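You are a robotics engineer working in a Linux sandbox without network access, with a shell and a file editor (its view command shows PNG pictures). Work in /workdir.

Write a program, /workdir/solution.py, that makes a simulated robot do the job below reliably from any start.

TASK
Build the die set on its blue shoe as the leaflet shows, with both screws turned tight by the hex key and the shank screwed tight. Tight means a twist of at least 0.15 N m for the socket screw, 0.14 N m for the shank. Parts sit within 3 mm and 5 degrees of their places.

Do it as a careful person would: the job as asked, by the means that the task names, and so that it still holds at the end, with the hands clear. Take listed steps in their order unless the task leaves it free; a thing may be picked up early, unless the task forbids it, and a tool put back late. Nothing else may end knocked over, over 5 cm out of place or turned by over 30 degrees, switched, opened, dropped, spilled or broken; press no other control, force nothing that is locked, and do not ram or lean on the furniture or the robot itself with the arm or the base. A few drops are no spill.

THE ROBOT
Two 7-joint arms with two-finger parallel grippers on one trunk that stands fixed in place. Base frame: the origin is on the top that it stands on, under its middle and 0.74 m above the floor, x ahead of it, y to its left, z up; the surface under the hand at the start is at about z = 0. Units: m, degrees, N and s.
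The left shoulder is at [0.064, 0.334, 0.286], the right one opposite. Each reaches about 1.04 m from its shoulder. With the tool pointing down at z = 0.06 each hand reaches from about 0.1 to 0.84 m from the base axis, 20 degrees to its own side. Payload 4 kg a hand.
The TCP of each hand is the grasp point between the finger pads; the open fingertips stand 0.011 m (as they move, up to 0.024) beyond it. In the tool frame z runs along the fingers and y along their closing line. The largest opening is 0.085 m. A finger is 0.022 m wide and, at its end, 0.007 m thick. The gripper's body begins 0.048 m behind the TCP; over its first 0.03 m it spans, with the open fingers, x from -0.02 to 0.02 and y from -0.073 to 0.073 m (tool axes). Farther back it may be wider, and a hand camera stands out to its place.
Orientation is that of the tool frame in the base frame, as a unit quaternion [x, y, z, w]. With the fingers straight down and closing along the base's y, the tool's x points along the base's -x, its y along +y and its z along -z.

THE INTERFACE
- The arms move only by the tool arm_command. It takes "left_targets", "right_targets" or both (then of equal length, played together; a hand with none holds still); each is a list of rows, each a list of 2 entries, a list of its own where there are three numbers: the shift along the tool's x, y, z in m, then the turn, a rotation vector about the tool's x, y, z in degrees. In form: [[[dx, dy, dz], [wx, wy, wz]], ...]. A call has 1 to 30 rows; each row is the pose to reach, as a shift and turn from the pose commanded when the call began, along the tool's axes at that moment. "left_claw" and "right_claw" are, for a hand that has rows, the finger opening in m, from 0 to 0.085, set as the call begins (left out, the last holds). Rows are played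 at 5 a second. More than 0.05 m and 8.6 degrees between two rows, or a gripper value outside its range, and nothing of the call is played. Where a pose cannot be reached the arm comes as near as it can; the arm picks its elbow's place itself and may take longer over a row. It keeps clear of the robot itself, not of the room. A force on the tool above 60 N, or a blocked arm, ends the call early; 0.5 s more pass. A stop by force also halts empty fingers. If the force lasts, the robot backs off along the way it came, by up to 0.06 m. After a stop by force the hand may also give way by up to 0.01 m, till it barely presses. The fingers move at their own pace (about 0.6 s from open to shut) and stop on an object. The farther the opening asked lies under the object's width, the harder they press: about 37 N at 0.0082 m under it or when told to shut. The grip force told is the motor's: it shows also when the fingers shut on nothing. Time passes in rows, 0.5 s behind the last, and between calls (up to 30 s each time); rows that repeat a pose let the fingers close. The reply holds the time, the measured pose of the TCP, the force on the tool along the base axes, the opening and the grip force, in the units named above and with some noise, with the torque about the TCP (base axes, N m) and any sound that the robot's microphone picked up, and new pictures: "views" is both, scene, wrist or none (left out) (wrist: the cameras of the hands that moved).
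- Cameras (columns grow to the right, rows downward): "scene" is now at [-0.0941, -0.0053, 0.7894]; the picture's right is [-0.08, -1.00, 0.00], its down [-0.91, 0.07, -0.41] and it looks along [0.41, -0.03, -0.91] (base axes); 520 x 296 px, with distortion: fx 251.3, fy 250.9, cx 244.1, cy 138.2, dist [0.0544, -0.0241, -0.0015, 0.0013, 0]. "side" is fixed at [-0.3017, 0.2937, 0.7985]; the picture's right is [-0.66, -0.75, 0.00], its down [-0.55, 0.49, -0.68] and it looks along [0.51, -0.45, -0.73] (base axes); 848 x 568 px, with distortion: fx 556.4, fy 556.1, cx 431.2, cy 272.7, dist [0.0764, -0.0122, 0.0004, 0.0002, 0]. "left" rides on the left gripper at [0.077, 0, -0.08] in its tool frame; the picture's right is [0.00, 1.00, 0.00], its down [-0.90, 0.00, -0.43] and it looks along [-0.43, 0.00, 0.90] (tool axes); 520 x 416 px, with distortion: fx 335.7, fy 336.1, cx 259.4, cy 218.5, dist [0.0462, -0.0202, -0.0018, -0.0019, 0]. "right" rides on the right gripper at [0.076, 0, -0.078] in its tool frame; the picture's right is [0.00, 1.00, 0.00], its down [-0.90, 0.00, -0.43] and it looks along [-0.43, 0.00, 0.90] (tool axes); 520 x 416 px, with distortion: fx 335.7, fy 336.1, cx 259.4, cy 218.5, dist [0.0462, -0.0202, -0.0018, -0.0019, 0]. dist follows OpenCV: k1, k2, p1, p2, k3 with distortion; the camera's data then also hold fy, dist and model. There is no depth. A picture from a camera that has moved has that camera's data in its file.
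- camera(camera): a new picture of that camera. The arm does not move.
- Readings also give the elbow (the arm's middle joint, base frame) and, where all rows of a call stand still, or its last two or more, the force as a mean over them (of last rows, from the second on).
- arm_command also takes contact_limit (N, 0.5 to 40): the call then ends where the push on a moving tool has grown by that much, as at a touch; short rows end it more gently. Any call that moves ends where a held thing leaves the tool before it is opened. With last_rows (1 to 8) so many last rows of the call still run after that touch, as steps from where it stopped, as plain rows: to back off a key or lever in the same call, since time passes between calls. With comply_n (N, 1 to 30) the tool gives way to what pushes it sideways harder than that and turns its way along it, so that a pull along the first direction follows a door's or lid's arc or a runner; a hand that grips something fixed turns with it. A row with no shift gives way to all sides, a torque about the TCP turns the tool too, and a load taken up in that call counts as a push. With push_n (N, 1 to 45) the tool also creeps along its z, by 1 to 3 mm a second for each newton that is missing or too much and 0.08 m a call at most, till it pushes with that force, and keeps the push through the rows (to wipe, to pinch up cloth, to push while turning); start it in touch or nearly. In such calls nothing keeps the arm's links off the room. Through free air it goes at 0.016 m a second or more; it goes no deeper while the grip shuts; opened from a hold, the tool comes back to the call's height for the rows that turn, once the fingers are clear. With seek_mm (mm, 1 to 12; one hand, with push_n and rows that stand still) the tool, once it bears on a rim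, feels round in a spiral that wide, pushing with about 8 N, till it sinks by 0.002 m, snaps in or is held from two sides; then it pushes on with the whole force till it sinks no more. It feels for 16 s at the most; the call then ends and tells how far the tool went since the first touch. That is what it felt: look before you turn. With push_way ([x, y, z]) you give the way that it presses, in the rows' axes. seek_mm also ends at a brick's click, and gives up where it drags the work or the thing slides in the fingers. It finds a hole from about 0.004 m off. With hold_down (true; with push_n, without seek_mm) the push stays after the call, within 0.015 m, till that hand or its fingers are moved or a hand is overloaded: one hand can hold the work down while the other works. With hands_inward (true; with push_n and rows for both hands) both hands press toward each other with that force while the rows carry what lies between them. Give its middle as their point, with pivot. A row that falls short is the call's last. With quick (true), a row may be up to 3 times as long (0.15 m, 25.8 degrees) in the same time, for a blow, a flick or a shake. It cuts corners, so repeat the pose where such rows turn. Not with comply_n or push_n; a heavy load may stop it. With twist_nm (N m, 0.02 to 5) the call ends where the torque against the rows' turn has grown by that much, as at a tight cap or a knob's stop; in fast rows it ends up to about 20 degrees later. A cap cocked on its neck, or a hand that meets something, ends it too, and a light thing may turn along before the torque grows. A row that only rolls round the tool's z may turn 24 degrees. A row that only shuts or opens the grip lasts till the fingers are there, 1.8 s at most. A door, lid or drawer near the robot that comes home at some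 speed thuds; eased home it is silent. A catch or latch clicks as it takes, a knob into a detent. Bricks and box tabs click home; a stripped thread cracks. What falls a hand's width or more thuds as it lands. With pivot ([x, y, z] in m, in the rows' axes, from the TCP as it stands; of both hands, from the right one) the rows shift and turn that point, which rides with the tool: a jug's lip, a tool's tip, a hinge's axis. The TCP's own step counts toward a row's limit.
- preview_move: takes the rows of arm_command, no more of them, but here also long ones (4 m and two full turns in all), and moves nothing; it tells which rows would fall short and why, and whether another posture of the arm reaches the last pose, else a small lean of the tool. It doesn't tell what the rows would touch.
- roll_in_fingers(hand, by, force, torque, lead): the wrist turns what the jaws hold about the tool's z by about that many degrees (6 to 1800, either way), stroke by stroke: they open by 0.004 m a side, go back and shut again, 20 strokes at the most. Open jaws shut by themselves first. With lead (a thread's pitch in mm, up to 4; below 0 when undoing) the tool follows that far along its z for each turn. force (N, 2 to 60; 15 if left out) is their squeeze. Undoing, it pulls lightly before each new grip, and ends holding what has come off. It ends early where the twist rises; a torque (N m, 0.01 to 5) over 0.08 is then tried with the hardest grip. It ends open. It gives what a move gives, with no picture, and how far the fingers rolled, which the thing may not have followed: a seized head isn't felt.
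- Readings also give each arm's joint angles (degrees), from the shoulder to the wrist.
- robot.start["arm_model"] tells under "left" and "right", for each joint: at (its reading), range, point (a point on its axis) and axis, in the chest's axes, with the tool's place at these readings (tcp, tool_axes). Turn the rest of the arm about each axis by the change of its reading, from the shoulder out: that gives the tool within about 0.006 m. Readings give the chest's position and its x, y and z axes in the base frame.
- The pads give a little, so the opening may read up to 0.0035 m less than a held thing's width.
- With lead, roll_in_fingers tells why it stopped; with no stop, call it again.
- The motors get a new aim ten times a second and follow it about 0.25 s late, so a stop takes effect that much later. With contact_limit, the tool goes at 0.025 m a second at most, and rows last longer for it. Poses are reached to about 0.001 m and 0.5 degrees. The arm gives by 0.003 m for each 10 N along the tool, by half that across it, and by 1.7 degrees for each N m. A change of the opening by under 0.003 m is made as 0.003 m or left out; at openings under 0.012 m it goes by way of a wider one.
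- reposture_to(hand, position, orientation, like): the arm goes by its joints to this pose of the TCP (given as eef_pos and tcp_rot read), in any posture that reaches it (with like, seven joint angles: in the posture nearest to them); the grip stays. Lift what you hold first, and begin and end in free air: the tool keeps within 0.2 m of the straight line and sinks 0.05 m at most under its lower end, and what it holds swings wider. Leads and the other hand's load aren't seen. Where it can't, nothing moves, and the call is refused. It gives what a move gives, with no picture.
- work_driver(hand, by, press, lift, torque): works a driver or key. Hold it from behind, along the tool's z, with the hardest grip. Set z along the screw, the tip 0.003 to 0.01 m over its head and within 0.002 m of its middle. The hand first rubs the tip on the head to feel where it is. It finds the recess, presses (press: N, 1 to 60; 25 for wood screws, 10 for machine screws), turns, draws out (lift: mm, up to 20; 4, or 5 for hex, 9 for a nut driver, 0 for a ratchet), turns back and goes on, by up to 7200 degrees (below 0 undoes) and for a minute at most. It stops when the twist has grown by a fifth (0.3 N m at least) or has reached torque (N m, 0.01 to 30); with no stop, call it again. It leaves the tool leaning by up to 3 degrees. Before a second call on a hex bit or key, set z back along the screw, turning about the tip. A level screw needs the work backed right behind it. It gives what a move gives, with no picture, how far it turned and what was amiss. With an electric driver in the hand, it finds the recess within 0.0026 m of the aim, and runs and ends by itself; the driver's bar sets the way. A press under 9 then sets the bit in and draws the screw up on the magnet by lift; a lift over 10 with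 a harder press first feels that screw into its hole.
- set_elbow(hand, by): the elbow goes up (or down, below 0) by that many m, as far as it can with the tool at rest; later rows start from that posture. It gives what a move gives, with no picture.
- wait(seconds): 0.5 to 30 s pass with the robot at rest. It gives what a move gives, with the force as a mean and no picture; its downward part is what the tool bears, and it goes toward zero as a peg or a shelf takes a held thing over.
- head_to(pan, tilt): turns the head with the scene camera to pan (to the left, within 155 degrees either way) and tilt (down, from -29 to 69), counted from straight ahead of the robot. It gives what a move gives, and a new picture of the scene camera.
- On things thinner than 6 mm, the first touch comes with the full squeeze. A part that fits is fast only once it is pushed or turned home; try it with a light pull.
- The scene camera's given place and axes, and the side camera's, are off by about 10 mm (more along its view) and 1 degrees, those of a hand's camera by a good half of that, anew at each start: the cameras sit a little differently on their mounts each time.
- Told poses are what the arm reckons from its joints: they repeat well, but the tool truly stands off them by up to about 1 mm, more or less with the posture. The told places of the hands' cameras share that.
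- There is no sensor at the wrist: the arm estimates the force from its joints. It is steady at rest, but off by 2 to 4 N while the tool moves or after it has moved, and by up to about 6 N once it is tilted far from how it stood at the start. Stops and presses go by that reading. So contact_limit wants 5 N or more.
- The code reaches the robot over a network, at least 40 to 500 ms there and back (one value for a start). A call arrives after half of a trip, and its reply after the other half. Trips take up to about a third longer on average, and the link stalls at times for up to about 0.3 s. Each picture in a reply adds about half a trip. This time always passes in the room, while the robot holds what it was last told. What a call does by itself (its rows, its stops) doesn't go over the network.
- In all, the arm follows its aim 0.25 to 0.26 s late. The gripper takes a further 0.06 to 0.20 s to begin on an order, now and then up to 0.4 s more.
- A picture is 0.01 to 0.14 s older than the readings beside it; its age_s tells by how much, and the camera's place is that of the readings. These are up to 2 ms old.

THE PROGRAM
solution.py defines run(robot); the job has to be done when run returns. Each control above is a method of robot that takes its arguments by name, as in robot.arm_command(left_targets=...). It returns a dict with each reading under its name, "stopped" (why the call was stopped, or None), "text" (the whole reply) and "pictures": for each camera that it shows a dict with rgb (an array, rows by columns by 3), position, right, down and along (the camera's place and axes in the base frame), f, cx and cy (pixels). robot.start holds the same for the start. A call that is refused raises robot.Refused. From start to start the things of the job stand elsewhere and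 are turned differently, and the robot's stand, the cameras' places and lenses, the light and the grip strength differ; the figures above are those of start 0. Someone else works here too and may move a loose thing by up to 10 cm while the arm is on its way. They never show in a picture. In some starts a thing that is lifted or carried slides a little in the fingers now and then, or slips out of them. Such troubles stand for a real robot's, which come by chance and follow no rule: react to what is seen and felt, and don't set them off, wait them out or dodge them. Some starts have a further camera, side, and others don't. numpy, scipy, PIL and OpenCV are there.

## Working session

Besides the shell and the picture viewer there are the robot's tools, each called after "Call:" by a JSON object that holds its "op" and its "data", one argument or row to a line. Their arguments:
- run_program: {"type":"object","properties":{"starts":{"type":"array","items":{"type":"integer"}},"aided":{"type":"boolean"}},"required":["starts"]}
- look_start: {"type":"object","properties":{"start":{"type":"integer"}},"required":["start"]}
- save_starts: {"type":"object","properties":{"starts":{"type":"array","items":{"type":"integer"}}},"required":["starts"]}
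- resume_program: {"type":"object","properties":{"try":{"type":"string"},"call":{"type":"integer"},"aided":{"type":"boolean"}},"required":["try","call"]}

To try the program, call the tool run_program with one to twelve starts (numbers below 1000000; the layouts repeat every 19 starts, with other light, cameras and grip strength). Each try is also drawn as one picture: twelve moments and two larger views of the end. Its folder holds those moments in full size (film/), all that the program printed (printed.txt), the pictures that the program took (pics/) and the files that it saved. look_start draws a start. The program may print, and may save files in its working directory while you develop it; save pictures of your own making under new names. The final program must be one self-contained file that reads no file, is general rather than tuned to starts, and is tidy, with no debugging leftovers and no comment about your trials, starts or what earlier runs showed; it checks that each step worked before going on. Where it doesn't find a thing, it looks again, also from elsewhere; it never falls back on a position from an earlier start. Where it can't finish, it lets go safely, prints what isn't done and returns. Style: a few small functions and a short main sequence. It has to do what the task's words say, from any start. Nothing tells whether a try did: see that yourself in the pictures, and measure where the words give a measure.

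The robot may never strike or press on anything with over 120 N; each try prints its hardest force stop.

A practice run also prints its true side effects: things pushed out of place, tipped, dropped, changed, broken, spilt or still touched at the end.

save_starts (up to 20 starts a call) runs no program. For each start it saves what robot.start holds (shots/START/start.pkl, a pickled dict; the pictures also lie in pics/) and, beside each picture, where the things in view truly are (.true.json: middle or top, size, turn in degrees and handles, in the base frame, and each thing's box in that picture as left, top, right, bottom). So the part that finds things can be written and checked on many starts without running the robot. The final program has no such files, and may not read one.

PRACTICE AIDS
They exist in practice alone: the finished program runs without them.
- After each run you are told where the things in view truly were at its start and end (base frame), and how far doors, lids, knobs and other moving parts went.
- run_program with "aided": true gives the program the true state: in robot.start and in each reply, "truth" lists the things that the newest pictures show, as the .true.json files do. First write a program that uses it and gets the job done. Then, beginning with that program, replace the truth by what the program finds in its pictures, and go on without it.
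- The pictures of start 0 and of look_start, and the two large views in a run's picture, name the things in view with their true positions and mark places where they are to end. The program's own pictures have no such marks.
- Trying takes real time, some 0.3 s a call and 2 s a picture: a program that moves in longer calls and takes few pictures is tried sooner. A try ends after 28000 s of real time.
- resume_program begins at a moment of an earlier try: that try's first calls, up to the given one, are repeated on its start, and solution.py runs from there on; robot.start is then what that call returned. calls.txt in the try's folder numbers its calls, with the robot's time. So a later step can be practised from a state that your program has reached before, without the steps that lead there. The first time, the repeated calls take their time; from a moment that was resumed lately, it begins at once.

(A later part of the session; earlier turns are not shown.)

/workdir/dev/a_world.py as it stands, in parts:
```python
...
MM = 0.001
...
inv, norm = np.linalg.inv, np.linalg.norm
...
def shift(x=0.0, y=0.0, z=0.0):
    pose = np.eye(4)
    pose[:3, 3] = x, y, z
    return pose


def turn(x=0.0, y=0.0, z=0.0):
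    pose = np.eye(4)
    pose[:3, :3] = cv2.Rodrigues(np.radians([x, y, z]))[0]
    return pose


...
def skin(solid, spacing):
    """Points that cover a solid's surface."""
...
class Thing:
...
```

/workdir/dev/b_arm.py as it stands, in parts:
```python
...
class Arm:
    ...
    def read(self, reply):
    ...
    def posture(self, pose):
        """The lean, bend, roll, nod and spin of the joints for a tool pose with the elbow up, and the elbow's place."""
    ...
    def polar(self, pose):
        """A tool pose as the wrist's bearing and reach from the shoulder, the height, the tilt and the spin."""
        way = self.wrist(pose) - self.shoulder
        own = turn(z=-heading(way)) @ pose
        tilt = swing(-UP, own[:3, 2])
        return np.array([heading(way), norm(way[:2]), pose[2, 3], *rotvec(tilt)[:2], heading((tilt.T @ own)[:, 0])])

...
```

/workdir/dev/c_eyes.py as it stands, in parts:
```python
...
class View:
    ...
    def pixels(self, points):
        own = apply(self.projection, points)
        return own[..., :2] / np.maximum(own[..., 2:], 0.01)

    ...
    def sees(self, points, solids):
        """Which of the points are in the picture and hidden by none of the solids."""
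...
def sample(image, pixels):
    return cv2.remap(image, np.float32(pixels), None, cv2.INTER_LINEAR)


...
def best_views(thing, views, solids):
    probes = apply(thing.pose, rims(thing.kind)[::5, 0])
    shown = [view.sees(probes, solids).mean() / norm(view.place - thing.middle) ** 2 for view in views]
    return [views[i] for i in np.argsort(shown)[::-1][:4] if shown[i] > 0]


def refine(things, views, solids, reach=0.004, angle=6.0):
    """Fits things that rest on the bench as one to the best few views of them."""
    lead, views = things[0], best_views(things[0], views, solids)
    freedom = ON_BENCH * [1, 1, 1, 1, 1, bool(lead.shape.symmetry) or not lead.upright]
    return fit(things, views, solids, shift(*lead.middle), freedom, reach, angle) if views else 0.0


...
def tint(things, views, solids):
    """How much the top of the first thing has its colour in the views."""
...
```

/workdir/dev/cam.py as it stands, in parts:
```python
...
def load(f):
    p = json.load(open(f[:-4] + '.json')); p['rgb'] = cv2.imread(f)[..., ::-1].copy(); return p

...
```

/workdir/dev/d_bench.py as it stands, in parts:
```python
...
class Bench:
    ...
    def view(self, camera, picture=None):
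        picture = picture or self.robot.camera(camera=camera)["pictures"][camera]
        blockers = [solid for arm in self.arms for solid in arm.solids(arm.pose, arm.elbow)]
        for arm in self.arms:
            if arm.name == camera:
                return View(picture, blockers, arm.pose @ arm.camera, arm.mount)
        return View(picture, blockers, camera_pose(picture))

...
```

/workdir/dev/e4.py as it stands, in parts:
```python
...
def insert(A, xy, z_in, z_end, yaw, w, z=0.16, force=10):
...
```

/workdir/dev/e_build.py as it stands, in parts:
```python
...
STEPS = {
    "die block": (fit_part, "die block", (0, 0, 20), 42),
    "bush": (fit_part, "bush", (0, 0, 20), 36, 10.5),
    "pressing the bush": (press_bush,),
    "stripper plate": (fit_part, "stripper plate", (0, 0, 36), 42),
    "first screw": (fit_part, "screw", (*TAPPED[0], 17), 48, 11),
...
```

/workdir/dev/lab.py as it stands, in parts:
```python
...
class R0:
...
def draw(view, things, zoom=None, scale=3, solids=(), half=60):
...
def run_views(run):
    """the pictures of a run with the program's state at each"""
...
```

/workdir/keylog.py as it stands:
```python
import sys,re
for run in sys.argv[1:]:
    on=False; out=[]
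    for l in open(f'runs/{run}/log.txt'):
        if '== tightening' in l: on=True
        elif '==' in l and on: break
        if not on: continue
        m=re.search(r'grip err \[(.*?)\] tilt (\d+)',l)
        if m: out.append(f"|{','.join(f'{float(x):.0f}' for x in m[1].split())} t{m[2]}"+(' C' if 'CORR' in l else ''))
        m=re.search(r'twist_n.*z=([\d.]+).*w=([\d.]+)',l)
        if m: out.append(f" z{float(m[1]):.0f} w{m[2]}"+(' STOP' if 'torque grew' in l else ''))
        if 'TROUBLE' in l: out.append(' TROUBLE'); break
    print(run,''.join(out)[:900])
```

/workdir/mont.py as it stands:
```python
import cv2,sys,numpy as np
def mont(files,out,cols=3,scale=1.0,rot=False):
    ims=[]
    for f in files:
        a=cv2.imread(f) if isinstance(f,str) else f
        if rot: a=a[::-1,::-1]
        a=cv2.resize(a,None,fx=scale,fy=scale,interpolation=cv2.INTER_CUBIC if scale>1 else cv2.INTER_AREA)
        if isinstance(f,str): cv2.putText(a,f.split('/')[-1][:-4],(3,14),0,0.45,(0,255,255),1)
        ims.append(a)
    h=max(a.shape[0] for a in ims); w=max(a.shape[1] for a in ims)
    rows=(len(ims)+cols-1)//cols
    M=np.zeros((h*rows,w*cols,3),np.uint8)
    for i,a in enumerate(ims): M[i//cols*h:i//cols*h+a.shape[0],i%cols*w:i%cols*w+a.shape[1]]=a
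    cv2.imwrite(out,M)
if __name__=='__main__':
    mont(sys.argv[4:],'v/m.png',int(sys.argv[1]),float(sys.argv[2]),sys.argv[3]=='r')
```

```bash
cd /workdir && python3 keylog.py 019_start37; grep -E "push_n|grip|TROUBLE|contact" runs/019_start37/log.txt | cut -c1-210 | head -70; cat > t44.py <<'E'
import sys; sys.path.insert(0,'dev')
from lab import *
ims=[]
V=[v for v in run_views(sys.argv[1]) if v.bench.working.load and v.bench.working.load.kind=='hex key']
for v in (V[0],V[12],V[-1]): ims.append(draw(v,[v.bench.working.load],scale=1.3,solids=[]) if 0 else cv2.resize(v.rgb[...,::-1],None,fx=1.2,fy=1.2,interpolation=cv2.INTER_CUBIC))
cv2.imwrite('v/a.png',np.hstack(ims))
E
python3 t44.py 019_start37
```

```text
019_start37 |0,1,-0 t0 z0 w16.8 STOP|0,-0,0 t0 z173 w16.8|-0,1,-0 t0 z172 w16.8|0,-1,-1 t1 z171 w16.8|0,0,-1 t0 z170 w16.8|-0,0,-0 t0 z170 w16.8|0,-1,-1 t1 z174 w16.8|-0,-1,-0 t1 z168 w16.8|0,0,-1 t0 z168 w16.8|-0,-1,-1 t1 z0 w16.8 STOP|1,0,-0 t1 z166 w16.8|1,-0,-1 t0 z166 w16.8|1,0,-2 t0 z0 w16.8 STOP|0,0,-1 t0 z0 w16.8 STOP|1,2,-2 t1 z0 w16.8|0,1,-1 t0 z171 w16.8|-0,0,-2 t0 z170 w16.8|1,-0,-1 t1 z170 w16.8|1,-0,-2 t0 z168 w16.8|1,-1,-1 t2 z168 w16.8|-1,-0,-2 t1 z167 w16.8|0,0,-2 t1 z170 w16.8|-0,-1,-2 t2 z169 w16.8|1,-1,-3 t2 z165 w16.8|0,0,-2 t1|0,-0,-2 t1|0,-0,0 t1 z0 w16.8 STOP|0,0,-0 t0 z0 w16.8 STOP|0,0,-0 t0
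[257 385s]   arm_comm r contact=9 z=119.5 F=[-1.9 -0.1  1.6] w=25.2  
[262 392s]   grip err [ 0.5  0.8 -0.4] tilt 0 yaw -0.3 
[264 396s]   arm_comm r push_n=7 z=178.1 F=[0.4 0.7 6.6] w=16.8 load [20.2 14.2 62.5] tilt 0.1 
[265 399s]   arm_comm r push_n=7 twist_n=0.3 z=174.2 F=[-2.7 -2.5  0.5] Tz=0.33 w=16.8 load [21.1 14.7 58.6] tilt 0.0 stopped in row 9 (right hand): the torque grew by the amount asked; the commanded pose is no
[269 404s]   grip err [ 0.2 -0.5  0.2] tilt 0 yaw -0.1 
[271 408s]   arm_comm r push_n=7 z=174.0 F=[-1.3 -0.9  7.4] w=16.8 load [20.4 14.2 58.4] tilt 0.2 
[272 415s]   arm_comm r push_n=7 twist_n=0.3 z=173.3 F=[-0.7  1.3  6.3] Tz=-0.10 w=16.8 load [20.6 14.5 57.7] tilt 0.2 
[278 425s]   grip err [-0.1  0.9 -0.1] tilt 0 yaw 0.3 
[280 430s]   arm_comm r push_n=7 z=177.0 F=[-2.6 -0.4  6. ] w=16.8 load [21.4 14.2 61.4] tilt 0.1 
[281 437s]   arm_comm r push_n=7 twist_n=0.3 z=172.3 F=[-0.7 -0.8  6.5] Tz=-0.06 w=16.8 load [20.6 15.8 56.7] tilt 0.2 
[287 448s]   grip err [ 0.  -1.2 -0.6] tilt 1 yaw -0.1 
[289 452s]   arm_comm r push_n=7 z=177.1 F=[-3.9 -2.9  6.4] w=16.8 load [20.1 14.6 61.5] tilt 0.2 
[290 459s]   arm_comm r push_n=7 twist_n=0.3 z=171.4 F=[-2.1  2.1  7.7] Tz=-0.21 w=16.8 load [20.6 15.  55.8] tilt 0.5 
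[296 470s]   grip err [ 0.   0.4 -1.1] tilt 0 yaw 0.0 
[298 474s]   arm_comm r push_n=7 z=171.4 F=[-1.   1.3  2.3] w=16.8 load [20.6 13.4 55.8] tilt 0.2 
[299 482s]   arm_comm r push_n=7 twist_n=0.3 z=170.4 F=[-0.3 -1.4  6.8] Tz=-0.10 w=16.8 load [21.3 14.9 54.8] tilt 0.3 
[305 492s]   grip err [-0.   0.1 -0.5] tilt 0 yaw 0.3 
[307 496s]   arm_comm r push_n=7 z=170.6 F=[-1.6 -1.9  3.3] w=16.8 load [21.4 13.4 55. ] tilt 0.1 
[308 506s]   arm_comm r push_n=7 twist_n=0.3 z=169.6 F=[-2.8 -1.2  9.3] Tz=-0.09 w=16.8 load [21.  15.8 54. ] tilt 0.3 
[314 517s]   grip err [ 0.2 -0.6 -1.2] tilt 1 yaw 0.0 
[316 521s]   arm_comm r push_n=7 z=174.6 F=[-1.2 -1.   6.2] w=16.8 load [20.6 13.9 59. ] tilt 0.1 
[317 530s]   arm_comm r push_n=7 twist_n=0.3 z=174.0 F=[-2.  -1.   8.3] Tz=-0.31 w=16.8 load [21.8 17.1 58.4] tilt 0.3 
[323 541s]   grip err [-0.2 -1.  -0.1] tilt 1 yaw 0.0 
[325 545s]   arm_comm r push_n=7 z=174.1 F=[-2.  -1.5  7.3] w=16.8 load [20.  14.6 58.5] tilt 0.1 
[326 552s]   arm_comm r push_n=7 twist_n=0.3 z=168.3 F=[-2.6  1.1  7.3] Tz=-0.13 w=16.8 load [20.6 14.9 52.8] tilt 0.6 
[333 564s]   grip err [ 0.1  0.2 -0.6] tilt 0 yaw 0.3 
[335 568s]   arm_comm r push_n=7 z=168.5 F=[-1.6 -0.2  3.8] w=16.8 load [21.3 13.5 52.9] tilt 0.1 
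[336 576s]   arm_comm r push_n=7 twist_n=0.3 z=167.6 F=[-1.4 -0.3  7.2] Tz=-0.10 w=16.8 load [20.5 15.5 52. ] tilt 0.2 
[342 587s]   grip err [-0.3 -1.  -1.2] tilt 1 yaw -0.1 
[344 591s]   arm_comm r push_n=7 z=172.4 F=[-1.6 -0.4  2.9] w=16.8 load [20.5 14.5 56.8] tilt 0.2 
[345 595s]   arm_comm r push_n=7 twist_n=0.3 z=172.2 F=[-0.7 -1.4  0.6] Tz=0.19 w=16.8 load [20.9 13.6 56.6] tilt 0.5 stopped in row 8 (right hand): the torque grew by the amount asked; the commanded pose is no
[349 599s]   grip err [ 0.9  0.1 -0.4] tilt 1 yaw 0.2 
[351 603s]   arm_comm r push_n=7 z=172.4 F=[-2.9 -2.3  5.2] w=16.8 load [20.3 14.  56.8] tilt 0.1 
[352 610s]   arm_comm r push_n=7 twist_n=0.3 z=166.2 F=[-1.8 -0.1  9. ] Tz=-0.17 w=16.8 load [21.  14.7 50.6] tilt 0.4 
[358 621s]   grip err [ 0.6 -0.2 -1.3] tilt 0 yaw -0.1 
[360 625s]   arm_comm r push_n=7 z=171.3 F=[-1.1 -1.2  6.9] w=16.8 load [20.8 14.1 55.7] tilt 0.4 
[361 632s]   arm_comm r push_n=7 twist_n=0.3 z=165.8 F=[-0.6  0.5  5.1] Tz=-0.06 w=16.8 load [20.8 15.  50.3] tilt 0.7 
[367 643s]   grip err [ 0.9  0.1 -1.5] tilt 0 yaw 0.0 
[369 647s]   arm_comm r push_n=7 z=166.3 F=[-2.7 -0.7  0.9] w=16.8 load [21.  13.9 50.7] tilt 0.1 
[370 649s]   arm_comm r push_n=7 twist_n=0.3 z=165.7 F=[-1.5 -0.9  1.4] Tz=0.12 w=16.8 load [21.  14.1 50.1] tilt 0.3 stopped in row 4 (right hand): the torque grew by the amount asked; the commanded pose is no
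[374 652s]   grip err [ 0.1  0.3 -1.2] tilt 0 yaw 0.1 
[376 656s]   arm_comm r push_n=7 z=170.4 F=[-1.7  1.8  1.4] w=16.8 load [20.8 14.4 54.8] tilt 0.2 
[377 661s]   arm_comm r push_n=7 twist_n=0.3 z=165.6 F=[-1.2 -2.   0.2] Tz=0.02 w=16.8 load [21.  15.4 50. ] tilt 0.2 stopped in row 13 (right hand): the torque grew by the amount asked; the commanded pose is n
[381 666s]   grip err [ 0.7  1.5 -1.5] tilt 1 yaw 0.2 
[383 670s]   arm_comm r push_n=7 z=176.9 F=[-0.7 -0.2  6.1] w=16.8 load [-23.  -13.4  61.3] tilt 0.2 
[384 680s]   arm_comm r push_n=7 twist_n=0.3 z=172.2 F=[-1.   1.3  8.3] Tz=0.00 w=16.8 load [-21.3 -13.6  56.6] tilt 0.3 
[390 691s]   grip err [ 0.5  0.8 -0.9] tilt 0 yaw 0.3 
[392 695s]   arm_comm r push_n=7 z=172.5 F=[-1.3 -2.6  8.2] w=16.8 load [-21.2 -14.1  56.9] tilt 0.2 
[393 703s]   arm_comm r push_n=7 twist_n=0.3 z=171.4 F=[-2.  -0.9  7.8] Tz=-0.11 w=16.8 load [-21.1 -13.8  55.8] tilt 0.1 
[399 714s]   grip err [-0.1  0.4 -1.7] tilt 0 yaw 0.4 
[401 718s]   arm_comm r push_n=7 z=171.3 F=[-1.5 -0.1  3.6] w=16.8 load [-20.6 -13.8  55.7] tilt 0.3 
[402 727s]   arm_comm r push_n=7 twist_n=0.3 z=170.5 F=[-1.3 -1.4  6.6] Tz=-0.11 w=16.8 load [-21.1 -13.2  54.9] tilt 0.2 
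[408 738s]   grip err [ 0.6 -0.3 -1.4] tilt 1 yaw 0.4 
[410 742s]   arm_comm r push_n=7 z=175.3 F=[-0.8 -1.1  5.3] w=16.8 load [-22.1 -14.7  59.7] tilt 0.3 
[411 751s]   arm_comm r push_n=7 twist_n=0.3 z=169.7 F=[-2.5 -0.3  7.9] Tz=-0.11 w=16.8 load [-21.2 -12.8  54.1] tilt 0.3 
[417 762s]   grip err [ 1.1 -0.  -1.8] tilt 0 yaw 0.3 
[419 766s]   arm_comm r push_n=7 z=173.2 F=[-1.7 -2.5  7.1] w=16.8 load [-20.3 -14.2  57.6] tilt 0.1 
[420 773s]   arm_comm r push_n=7 twist_n=0.3 z=168.4 F=[-1.5 -1.9  5.2] Tz=-0.20 w=16.8 load [-21.8 -11.7  52.8] tilt 0.3 
[426 784s]   grip err [ 0.7 -1.1 -1.4] tilt 2 yaw -0.6 
[428 788s]   arm_comm r push_n=7 z=173.5 F=[-2.  -1.5  5.5] w=16.8 load [-20.8 -12.7  57.9] tilt 0.5 
[429 795s]   arm_comm r push_n=7 twist_n=0.3 z=167.8 F=[-0.1  1.1  8.8] Tz=-0.06 w=16.8 load [-21.7 -12.5  52.3] tilt 0.6 
[435 806s]   grip err [-0.9 -0.3 -1.7] tilt 1 yaw 0.5 
[437 810s]   arm_comm r push_n=7 z=172.7 F=[-2.  -2.7  7.4] w=16.8 load [-21.6 -13.4  57.1] tilt 0.2 
[438 817s]   arm_comm r push_n=7 twist_n=0.3 z=167.2 F=[-0.9 -1.   6.9] Tz=-0.11 w=16.8 load [-20.2 -12.9  51.6] tilt 0.4 
[444 828s]   grip err [ 0.1  0.3 -1.8] tilt 1 yaw 0.2 
[446 832s]   arm_comm r push_n=7 z=171.5 F=[-1.6  0.   3.1] w=16.8 load [-20.5 -14.   55.9] tilt 0.2 
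[447 842s]   arm_comm r push_n=7 twist_n=0.3 z=169.9 F=[-0.8 -2.9  8.2] Tz=-0.13 w=16.8 load [-21.7 -10.9  54.3] tilt 0.5 
[453 853s]   grip err [-0.  -1.4 -2.4] tilt 2 yaw -0.5 
[455 857s]   arm_comm r push_n=7 z=171.1 F=[-1.8  0.1  1.8] w=16.8 load [-20.4 -13.4  55.5] tilt 0.1 
[456 866s]   arm_comm r push_n=7 twist_n=0.3 z=169.4 F=[ 1.6 -0.3  6.5] Tz=-0.07 w=16.8 load [-22.6 -11.1  53.8] tilt 0.6 
```

View /workdir/v/a.png

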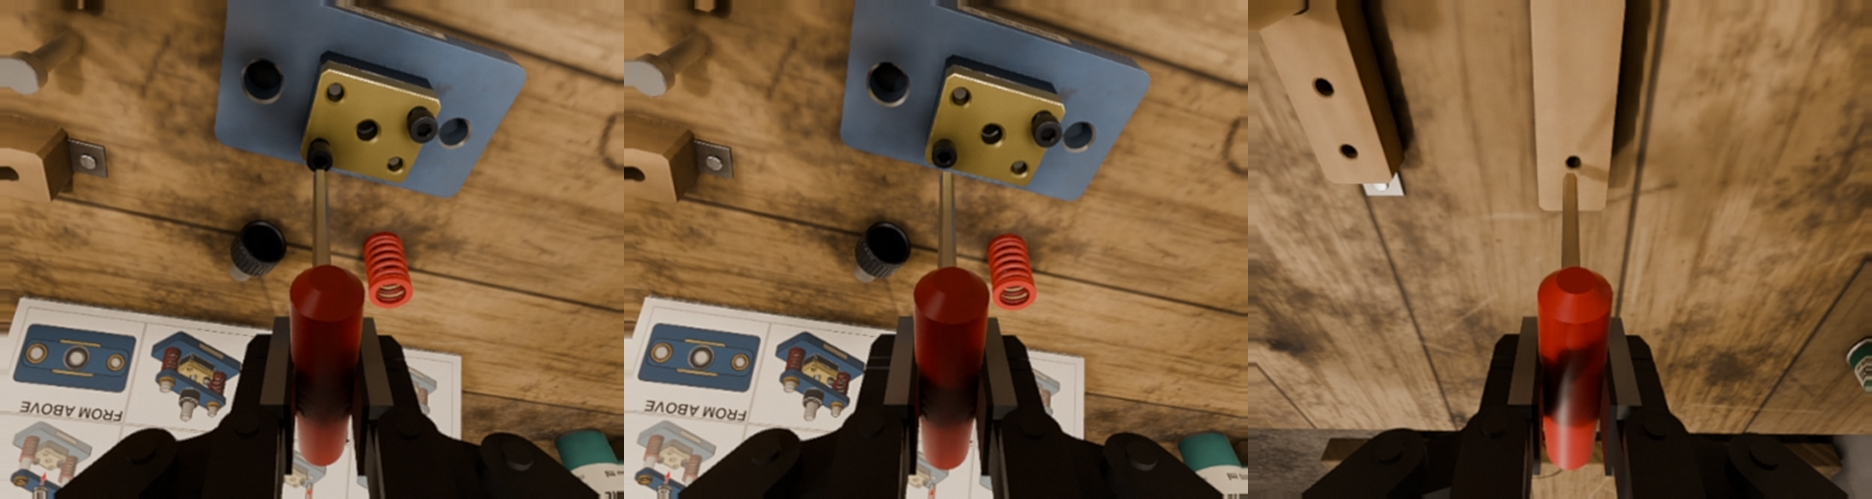

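```bash
cd /workdir && cat > t45.py <<'E'
exec(open('dev/lab.py').read())
L=[(int(p.split('/')[1]),p) for p in glob.glob('shots/*/start.pkl')]+[(int(p.split('start')[1][:-1]),p) for p in glob.glob('runs/017*/start.pkl')]
for n,p in sorted(L):
    s=pickle.load(open(p,'rb')); o=''
    for h in('left','right'):
        a=Arm(R0(s),h); j=np.array(s[h+'_joint angles'])
        if abs(j[2])>50 or j[1]<5 or abs(j[0])>90: o+=f' {h} {np.round(j)} polar {np.round(a.polar(a.pose),2)[[0,1,2,5]]} plan {np.round(a.posture(a.pose)[0])}'
    if o: print(n,n%19,o)
print(s['arm_model']['left']['range'], s['arm_model']['right']['range'])
E
python3 t45.py; head -12 runs/017_start31/log.txt | cut -c1-250; head -30 runs/017_start31/calls.txt | cut -c1-200
```

```text
1 1  left [-128.  -46.  -75.   96.  -44.   97. -127.] polar [  0.02   0.37   0.3  179.98] plan [  10.   97.    0.   73. -180.]
2 2  right [  48.   29.   85.  101.  -29.   78. -136.] polar [  -9.6     0.38    0.27 -170.4 ] plan [ 12. 100.   0.  69. 170.]
3 3  right [  21.   26.   54.   89.  -22.   75. -145.] polar [ -13.71    0.45    0.27 -166.29] plan [ 21.  88.   0.  71. 166.]
4 4  right [-48.  42. -91.  98.  42.  85. 133.] polar [  2.65   0.38   0.27 177.35] plan [  13.   99.   -0.   68. -177.]
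5 5  right [-28.  32. -60.  92.  29.  73. 142.] polar [ 11.     0.43   0.25 169.  ] plan [  20.   93.    0.   67. -169.]
6 6  right [-18.  31. -52.  88.  25.  73. 143.] polar [ 14.45   0.45   0.25 165.55] plan [  22.   89.   -0.   68. -166.]
10 10  left [-34.  19. -69.  95.  18.  79. 142.] polar [ -18.09    0.36    0.32 -162.02] plan [  8.  96.   0.  76. 162.]
11 11  left [-26.  36. -70.  83.  34.  84. 136.] polar [ -13.7     0.45    0.29 -166.3 ] plan [ 20.  85.   0.  75. 166.] right [-22.  33. -61.  84.  29.  80. 140.] polar [ 14.15   0.45   0.28 165.74] plan [  21.   86.    0.   73. -166.]
12 12  right [-50.  44. -92. 101.  45.  83. 131.] polar [  1.61   0.38   0.25 178.39] plan [  13.  102.    0.   64. -178.]
13 13  left [-47.  39. -92.  90.  39.  92. 135.] polar [  -3.69    0.39    0.32 -176.42] plan [ 11.  92.   0.  77. 176.]
15 15  right [  26.   32.   52.   82.  -26.   78. -154.] polar [  -4.28    0.49    0.26 -175.72] plan [ 27.  80.  -0.  73. 176.]
16 16  right [-26.  33. -66.  83.  30.  83. 140.] polar [ 13.     0.44   0.3  166.88] plan [  19.   85.   -0.   76. -167.]
31 12  right [116. -32.  71. 104.  30.  87. 131.] polar [  9.44   0.31   0.33 170.56] plan [   0.  103.   -0.   77. -171.]
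32 13  left [  34.   27.   62.   85.  -24.   82. -151.] polar [  5.45   0.45   0.3  174.55] plan [  19.   84.    0.   77. -175.]
34 15  right [120. -32.  74. 101.  30.  89. 130.] polar [ 11.6    0.32   0.34 168.4 ] plan [   2.   99.   -0.   79. -168.]
35 16  right [-25.  33. -66.  83.  30.  83. 140.] polar [ 13.23   0.44   0.3  166.77] plan [  19.   84.    0.   76. -167.]
36 17  left [-34.  37. -72.  94.  36.  76. 136.] polar [  -9.46    0.42    0.24 -170.54] plan [ 19.  96.   0.  65. 171.]
37 18  right [-18.  31. -52.  88.  25.  73. 143.] polar [ 14.53   0.45   0.25 165.36] plan [  22.   89.    0.   69. -165.]
39 1  left [-42.  42. -72.  87.  40.  80. 148.] polar [  2.75   0.46   0.25 177.48] plan [  23.   88.    0.   68. -177.]
40 2  right [  32.   38.   72.   88.  -36.   81. -138.] polar [  -9.23    0.46    0.25 -171.  ] plan [ 24.  87.  -0.  70. 171.]
42 4  right [-24.  33. -58.  90.  29.  73. 141.] polar [ 12.78   0.44   0.25 167.11] plan [  21.   92.   -0.   67. -167.]
43 5  right [-31.  22. -72.  89.  21.  84. 138.] polar [ 19.84   0.37   0.34 160.16] plan [   9.   91.    0.   80. -160.]
100 5  right [  26.   33.   52.   82.  -26.   78. -153.] polar [  -4.59    0.49    0.26 -175.3 ] plan [ 27.  81.  -0.  73. 175.]
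105 10  left [-44.  27. -73.  90.  26.  83. 149.] polar [  -4.64    0.39    0.32 -175.47] plan [ 12.  91.   0.  77. 175.]
106 11  left [-31.  28. -63.  88.  26.  79. 146.] polar [  -9.53    0.42    0.29 -170.47] plan [ 17.  89.   0.  74. 170.]
107 12  right [  30.   28.   63.   87.  -26.   80. -146.] polar [  -9.47    0.45    0.29 -170.53] plan [ 20.  85.   0.  75. 171.]
110 15  right [-40.  40. -84.  93.  40.  84. 134.] polar [  7.27   0.41   0.27 172.85] plan [  16.   94.   -0.   70. -173.]
111 16  right [-30.  33. -58.  89.  29.  74. 148.] polar [  6.1    0.45   0.25 173.9 ] plan [  22.   91.    0.   67. -174.]
115 1  left [-44.  24. -85.  95.  24.  83. 137.] polar [ -15.87    0.35    0.33 -164.13] plan [  6.  97.   0.  78. 164.]
116 2  right [-42.  37. -84.  90.  37.  87. 137.] polar [  6.05   0.4    0.3  173.95] plan [  14.   91.   -0.   75. -174.]
118 4  right [-44.  39. -87.  93.  39.  86. 135.] polar [  5.08   0.4    0.29 174.92] plan [  14.   95.   -0.   72. -175.]
119 5  right [-29.  31. -60.  93.  28.  72. 143.] polar [ 10.03   0.43   0.25 169.97] plan [  19.   95.    0.   66. -170.]
[[-175.0, 175.0], [-126.0, 126.0], [-175.0, 175.0], [2.0, 145.0], [-175.0, 175.0], [-117.0, 117.0], [-175.0, 175.0]] [[-175.0, 175.0], [-126.0, 126.0], [-175.0, 175.0], [2.0, 145.0], [-175.0, 175.0], [-117.0, 117.0], [-175.0, 175.0]]
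[75 102s] preview: right hand would fall short: row 4, 5, 6 (row 4: joint 1 at its end (1 is at the shoulder); short by 0.024 m and 3.0 degrees; another posture of the arm reaches the last pose)
[76 102s] preview: right hand would fall short: row 3, 4, 5, 6, 7, 8 (row 3: joint 1 at its end (1 is at the shoulder); short by 0.024 m and 3.0 degrees; another posture of the arm reaches the last pose)
[88 121s] stock: missing ['stripper plate'] 22 views 31s shoe [325.  -99.4]; hex key [ 410.2 -370.6]; spring [417.4 -70.7]; spring [396.  21.]; top plate [269.  121.4]; die block [180.6 -82. ]; thick pillar [ 295.2 -298.8]; thin pillar [ 295.  -258.7
[110 176s] preview: right hand would fall short: row 5, 6 (row 5: joint 1 at its end (1 is at the shoulder); short by 0.029 m and 5.0 degrees; another posture of the arm reaches the last pose)
[111 176s] preview: right hand would fall short: row 5, 6, 7, 8, 9 (row 5: joint 1 at its end (1 is at the shoulder); short by 0.012 m and 2.0 degrees; another posture of the arm reaches the last pose)
[139 208s] stock: missing ['stripper plate'] 36 views 10s shoe [325.  -99.4]; hex key [ 409.6 -370.6]; spring [417.4 -70.7]; spring [396.  21.]; top plate [269.  121.7]; die block [180.6 -82. ]; thick pillar [ 294.8 -299.1]; thin pillar [ 295.  -258.
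[139 208s] == die block
[140 208s]  choose die block 0.1s left w 60 bother 5 pitch 0 spin 11 -> pitch 0 spin 58
[144 222s]   shows take die block edge 0.38 tint 0.71 moved [0.  0.2] 0.3 err [-0.4  0.2  0. ] tilt 0 yaw -0.4
[146 226s]   arm_comm l contact=9 z=20.8 F=[0.7 1.2 1. ] w=69.2  
[147 228s]   arm_comm l left_cl=0.0 z=21.1 F=[0.2 1.  1.4] w=59.9  
[151 233s]   grip err [-0.4  0.3  0.4] tilt 0 yaw -0.2 
1 3.5 s arm_command
2 3.8 s preview_move
3 9.5 s arm_command
4 12.6 s arm_command
5 12.9 s preview_move
6 18.7 s arm_command
7 19.6 s arm_command
8 21.0 s head_to
9 22.3 s arm_command
10 22.6 s preview_move
11 25.1 s arm_command
12 25.4 s camera
13 25.8 s preview_move
14 28.0 s arm_command
15 28.3 s camera
16 28.7 s preview_move
17 31.1 s arm_command
18 31.3 s camera
19 31.7 s preview_move
20 33.9 s arm_command
21 34.1 s camera
22 34.5 s preview_move
23 37.3 s arm_command
24 37.5 s camera
25 38.0 s preview_move
26 40.1 s arm_command
27 40.3 s camera
28 40.7 s preview_move
29 42.9 s arm_command
30 43.1 s camera
```

```bash
cd /workdir && grep -h -o "stopped in row [0-9]* ([a-z]* hand): .\{0,90\}" runs/017*/log.txt | sed 's/row [0-9]* ([a-z]* hand)//' | cut -c1-70 | sort | uniq -c; grep -h TROUBLE runs/017*/log.txt | sed 's/^\[[^]]*\]//' | cut -c1-150| sort | uniq -c; cat > t46.py <<'E'
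import sys; sys.path.insert(0,'dev')
from lab import *
def tint2(things, views, solids):
    points = skin(things[0].solids[0], 0.003)
    solids = solids + [solid for thing in things for solid in thing.solids]
    tones = [sample(view.colours[things[0].shape.colour], view.pixels(points)[None])[0, view.sees(points, solids)] for view in best_views(things[0], views, solids)]
    return np.concatenate(tones + [[0.0]]).mean()
rng=np.random.default_rng(0); R=[]
def ev(tag,run,v,t,solids,ref=None):
    s=Thing(t.kind,t.pose); e=refine([s],[v],solids); R.append((tag,run,v.n,t.kind,t.upright,e,tint([s],[v],solids),tint2([s],[v],solids),norm(s.middle-(ref if ref is not None else t.middle)))); return s
for run in sys.argv[2:]:
    V=run_views(run)
    for p,v in zip(V,V[1:]):
        b=v.bench
        if v.caller=='take':
            gone=[t for t in p.bench.loose if not any(u.kind==t.kind and norm(u.middle-t.middle)<0.004 for u in b.loose)]
            if len(gone)!=1: continue
            s=ev('take',run,v,gone[0],b.solids())
            for d in (0.008,0.012,0.03):
                a=rng.uniform(0,360); ev('off',run,v,Thing(s.kind,turn(z=a)@shift(d)@turn(z=-a)@s.pose),b.solids(),s.middle)
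        if v.caller=='sits':
            ev('sits',run,v,b.die[-1],b.solids(b.die[-1]))
            nxt=[s for s in STEPS.values() if s[0] is fit_part][len(b.die)-1:len(b.die)]
            for _,kind,place,*_ in nxt:
                if kind=='screw': place=(*place[:2],17)
                ev('absent',run,v,Thing(kind,b.die[0].pose@shift(*np.array(place)*MM)),b.solids())
pickle.dump(R,open(sys.argv[1],'wb'))
E
(python3 t46.py sh_a.pkl 017_start{31,32,33,34,35,36} & python3 t46.py sh_b.pkl 017_start{37,38,39,40,42,43}; wait); python3 - <<'E'
import pickle, numpy as np
R=pickle.load(open('sh_a.pkl','rb'))+pickle.load(open('sh_b.pkl','rb'))
for kind in sorted({r[3] for r in R}):
    for tag in('take','off','sits','absent'):
        X=[r for r in R if r[3]==kind and r[0]==tag and (tag!='off' or r[8]>0.002)]
        if not X: continue
        X.sort(key=lambda r:r[5],reverse=tag in('off','absent'))
        print(f'{kind[:9]:9s} {tag:6s} n{len(X):3d}',' '.join(f'{r[5]:.2f}/{r[6]:.2f}/{r[7]:.2f}' for r in X[:6]),'| tint2 ext',f'{(max if tag in("off","absent") else min)(r[7] for r in X):.2f}')
E
```

```text
     26 stopped in : it sank and bears again, or is held from two sides; the c
      4 stopped in : the arm was blocked; the commanded pose is now the measur
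    181 stopped in : the force on the tool changed by as much as was asked; th
     13 stopped in : the held thing left the tool; the commanded pose is now t
     16 stopped in : the torque grew by the amount asked; the commanded pose i
      8  TROUBLE a screw does not come tight
      6  TROUBLE the bush cannot be reached
      1  TROUBLE the bush is not where it was
      1  TROUBLE the fingers met something on their way to the bush
      4  TROUBLE the fingers missed the bush
      2  TROUBLE the fingers missed the screw
     30  TROUBLE the hex key does not go into its stand
      1  TROUBLE the hex key is not where it was
      1  TROUBLE the left arm did not get there (stopped in row 18 (left hand): the held thing left the tool; the commanded pose is now the measured one)
      1  TROUBLE the left arm did not get there (stopped in row 21 (left hand): the held thing left the tool; the commanded pose is now the measured one)
      2  TROUBLE the left arm did not get there (stopped in row 4 (left hand): the arm was blocked; the commanded pose is now the measured one)
      1  TROUBLE the left arm did not get there (stopped in row 4 (left hand): the held thing left the tool; the commanded pose is now the measured one)
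      1  TROUBLE the left arm did not get there (stopped in row 5 (left hand): the held thing left the tool; the commanded pose is now the measured one)
      1  TROUBLE the left arm did not get there (stopped in row 7 (left hand): the held thing left the tool; the commanded pose is now the measured one)
      1  TROUBLE the left arm did not get there (stopped in row 9 (left hand): the held thing left the tool; the commanded pose is now the measured one)
      1  TROUBLE the left arm has no clear way
      5  TROUBLE the right arm did not get there (out of reach)
      5  TROUBLE the screw was not found
      1  TROUBLE the shoe is not where it was
      1  TROUBLE the spring is not where it was
bush      take   n 11 0.24/0.60/0.35 0.25/0.55/0.29 0.28/0.85/0.58 0.28/0.70/0.38 0.30/0.57/0.31 0.32/0.76/0.47 | tint2 ext 0.23
bush      off    n 33 0.19/0.49/0.51 0.14/0.55/0.50 0.14/0.45/0.32 0.13/0.54/0.43 0.11/0.15/0.38 0.11/0.47/0.36 | tint2 ext 0.51
bush      absent n 12 0.23/0.92/0.92 0.23/0.97/0.98 0.22/0.98/0.99 0.21/0.98/0.99 0.20/0.97/0.99 0.20/0.89/0.90 | tint2 ext 0.99
die block take   n  1 0.38/0.71/0.59 | tint2 ext 0.59
die block off    n  3 0.12/0.62/0.70 0.12/0.69/0.61 0.06/0.44/0.32 | tint2 ext 0.70
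die block sits   n 12 0.30/0.99/1.00 0.33/0.99/1.00 0.34/0.99/0.99 0.34/0.99/0.99 0.34/1.00/1.00 0.36/0.98/0.99 | tint2 ext 0.99
hex key   take   n 11 0.27/0.99/0.97 0.31/0.99/0.98 0.31/0.99/0.98 0.32/0.98/0.97 0.32/0.99/0.98 0.35/0.95/0.96 | tint2 ext 0.96
hex key   off    n 30 0.26/0.95/0.87 0.23/0.97/0.89 0.20/0.90/0.91 0.20/0.69/0.62 0.19/0.85/0.86 0.19/0.84/0.85 | tint2 ext 0.91
punch     take   n  2 0.20/0.48/0.35 0.24/0.57/0.41 | tint2 ext 0.35
punch     off    n  6 0.09/0.49/0.31 0.08/0.32/0.25 0.07/0.26/0.37 0.05/0.12/0.23 0.05/0.00/0.00 0.02/0.00/0.00 | tint2 ext 0.37
punch     sits   n  2 0.27/0.98/0.99 0.34/0.98/0.99 | tint2 ext 0.99
punch     absent n  2 0.18/0.90/0.92 0.14/0.98/0.96 | tint2 ext 0.96
screw     take   n 20 0.21/0.91/0.95 0.24/0.44/0.58 0.26/0.82/0.62 0.27/0.35/0.43 0.28/0.55/0.53 0.28/0.36/0.39 | tint2 ext 0.19
screw     off    n 58 0.29/0.35/0.35 0.27/0.00/0.02 0.27/0.31/0.25 0.23/0.33/0.15 0.20/0.58/0.39 0.20/0.63/0.29 | tint2 ext 0.75
screw     sits   n 19 0.20/0.12/0.10 0.21/0.08/0.08 0.24/0.06/0.05 0.26/0.04/0.05 0.27/0.04/0.03 0.27/0.04/0.02 | tint2 ext 0.02
screw     absent n 20 0.28/0.15/0.16 0.25/0.15/0.15 0.24/0.07/0.06 0.21/0.00/0.00 0.16/0.25/0.20 0.15/0.15/0.14 | tint2 ext 0.20
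shank     take   n  3 0.29/0.50/0.68 0.30/0.94/0.89 0.32/0.72/0.45 | tint2 ext 0.45
shank     off    n  9 0.15/0.94/0.92 0.13/0.19/0.64 0.11/0.62/0.23 0.10/0.94/0.91 0.10/0.78/0.62 0.09/0.08/0.28 | tint2 ext 0.94
shank     sits   n  4 0.24/0.93/0.98 0.27/0.89/0.95 0.28/0.84/0.93 0.29/0.87/0.96 | tint2 ext 0.93
shank     absent n  2 0.10/0.62/0.89 0.10/0.73/0.85 | tint2 ext 0.89
spring    take   n  4 0.04/0.00/0.00 0.36/0.97/0.94 0.37/0.98/0.99 0.38/0.99/0.98 | tint2 ext 0.00
spring    off    n 12 0.12/0.75/0.69 0.12/0.67/0.77 0.11/0.88/0.61 0.11/0.47/0.77 0.10/0.00/0.55 0.08/0.80/0.68 | tint2 ext 0.77
spring    sits   n  4 0.26/0.97/0.95 0.32/0.96/1.00 0.34/0.98/1.00 0.35/0.98/0.99 | tint2 ext 0.95
spring    absent n  4 0.08/0.00/0.00 0.03/0.00/0.00 0.00/0.00/0.00 0.00/0.00/0.00 | tint2 ext 0.00
stripper  take   n 10 0.30/0.79/0.71 0.33/0.26/0.29 0.35/0.24/0.34 0.37/0.39/0.45 0.38/0.69/0.68 0.38/0.45/0.46 | tint2 ext 0.29
stripper  off    n 29 0.19/0.79/0.82 0.16/0.75/0.75 0.14/0.39/0.45 0.13/0.77/0.72 0.13/0.73/0.79 0.13/0.43/0.36 | tint2 ext 0.82
stripper  sits   n 10 0.35/0.61/0.63 0.37/0.52/0.53 0.37/0.47/0.51 0.41/0.61/0.62 0.42/0.73/0.71 0.43/0.71/0.72 | tint2 ext 0.51
thick pil take   n  2 0.21/0.61/0.10 0.31/0.57/0.09 | tint2 ext 0.09
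thick pil off    n  6 0.21/0.23/0.04 0.17/0.43/0.14 0.15/0.30/0.19 0.13/0.58/0.13 0.08/0.00/0.02 0.05/0.17/0.15 | tint2 ext 0.19
thick pil sits   n  2 0.30/0.83/0.91 0.31/0.60/0.84 | tint2 ext 0.84
thick pil absent n  2 0.04/0.00/0.67 0.00/0.00/0.00 | tint2 ext 0.67
thin pill take   n  2 0.25/0.58/0.10 0.36/0.51/0.06 | tint2 ext 0.06
thin pill off    n  6 0.28/0.51/0.06 0.18/0.16/0.16 0.12/0.00/0.00 0.11/0.18/0.09 0.05/0.36/0.20 0.03/0.00/0.00 | tint2 ext 0.20
thin pill sits   n  2 0.30/0.91/0.93 0.37/0.54/0.83 | tint2 ext 0.83
thin pill absent n  9 0.07/0.13/0.72 0.05/0.00/0.02 0.00/0.93/1.00 0.00/0.85/0.97 0.00/0.92/0.99 0.00/0.00/0.00 | tint2 ext 1.00
top plate take   n  2 0.36/0.56/0.68 0.39/0.58/0.74 | tint2 ext 0.68
top plate off    n  5 0.21/0.55/0.64 0.15/0.58/0.65 0.11/0.42/0.50 0.07/0.30/0.34 0.04/0.37/0.35 | tint2 ext 0.65
top plate sits   n  2 0.30/0.68/0.78 0.37/0.69/0.80 | tint2 ext 0.78
top plate absent n  2 0.12/0.33/0.35 0.09/0.23/0.30 | tint2 ext 0.35
```

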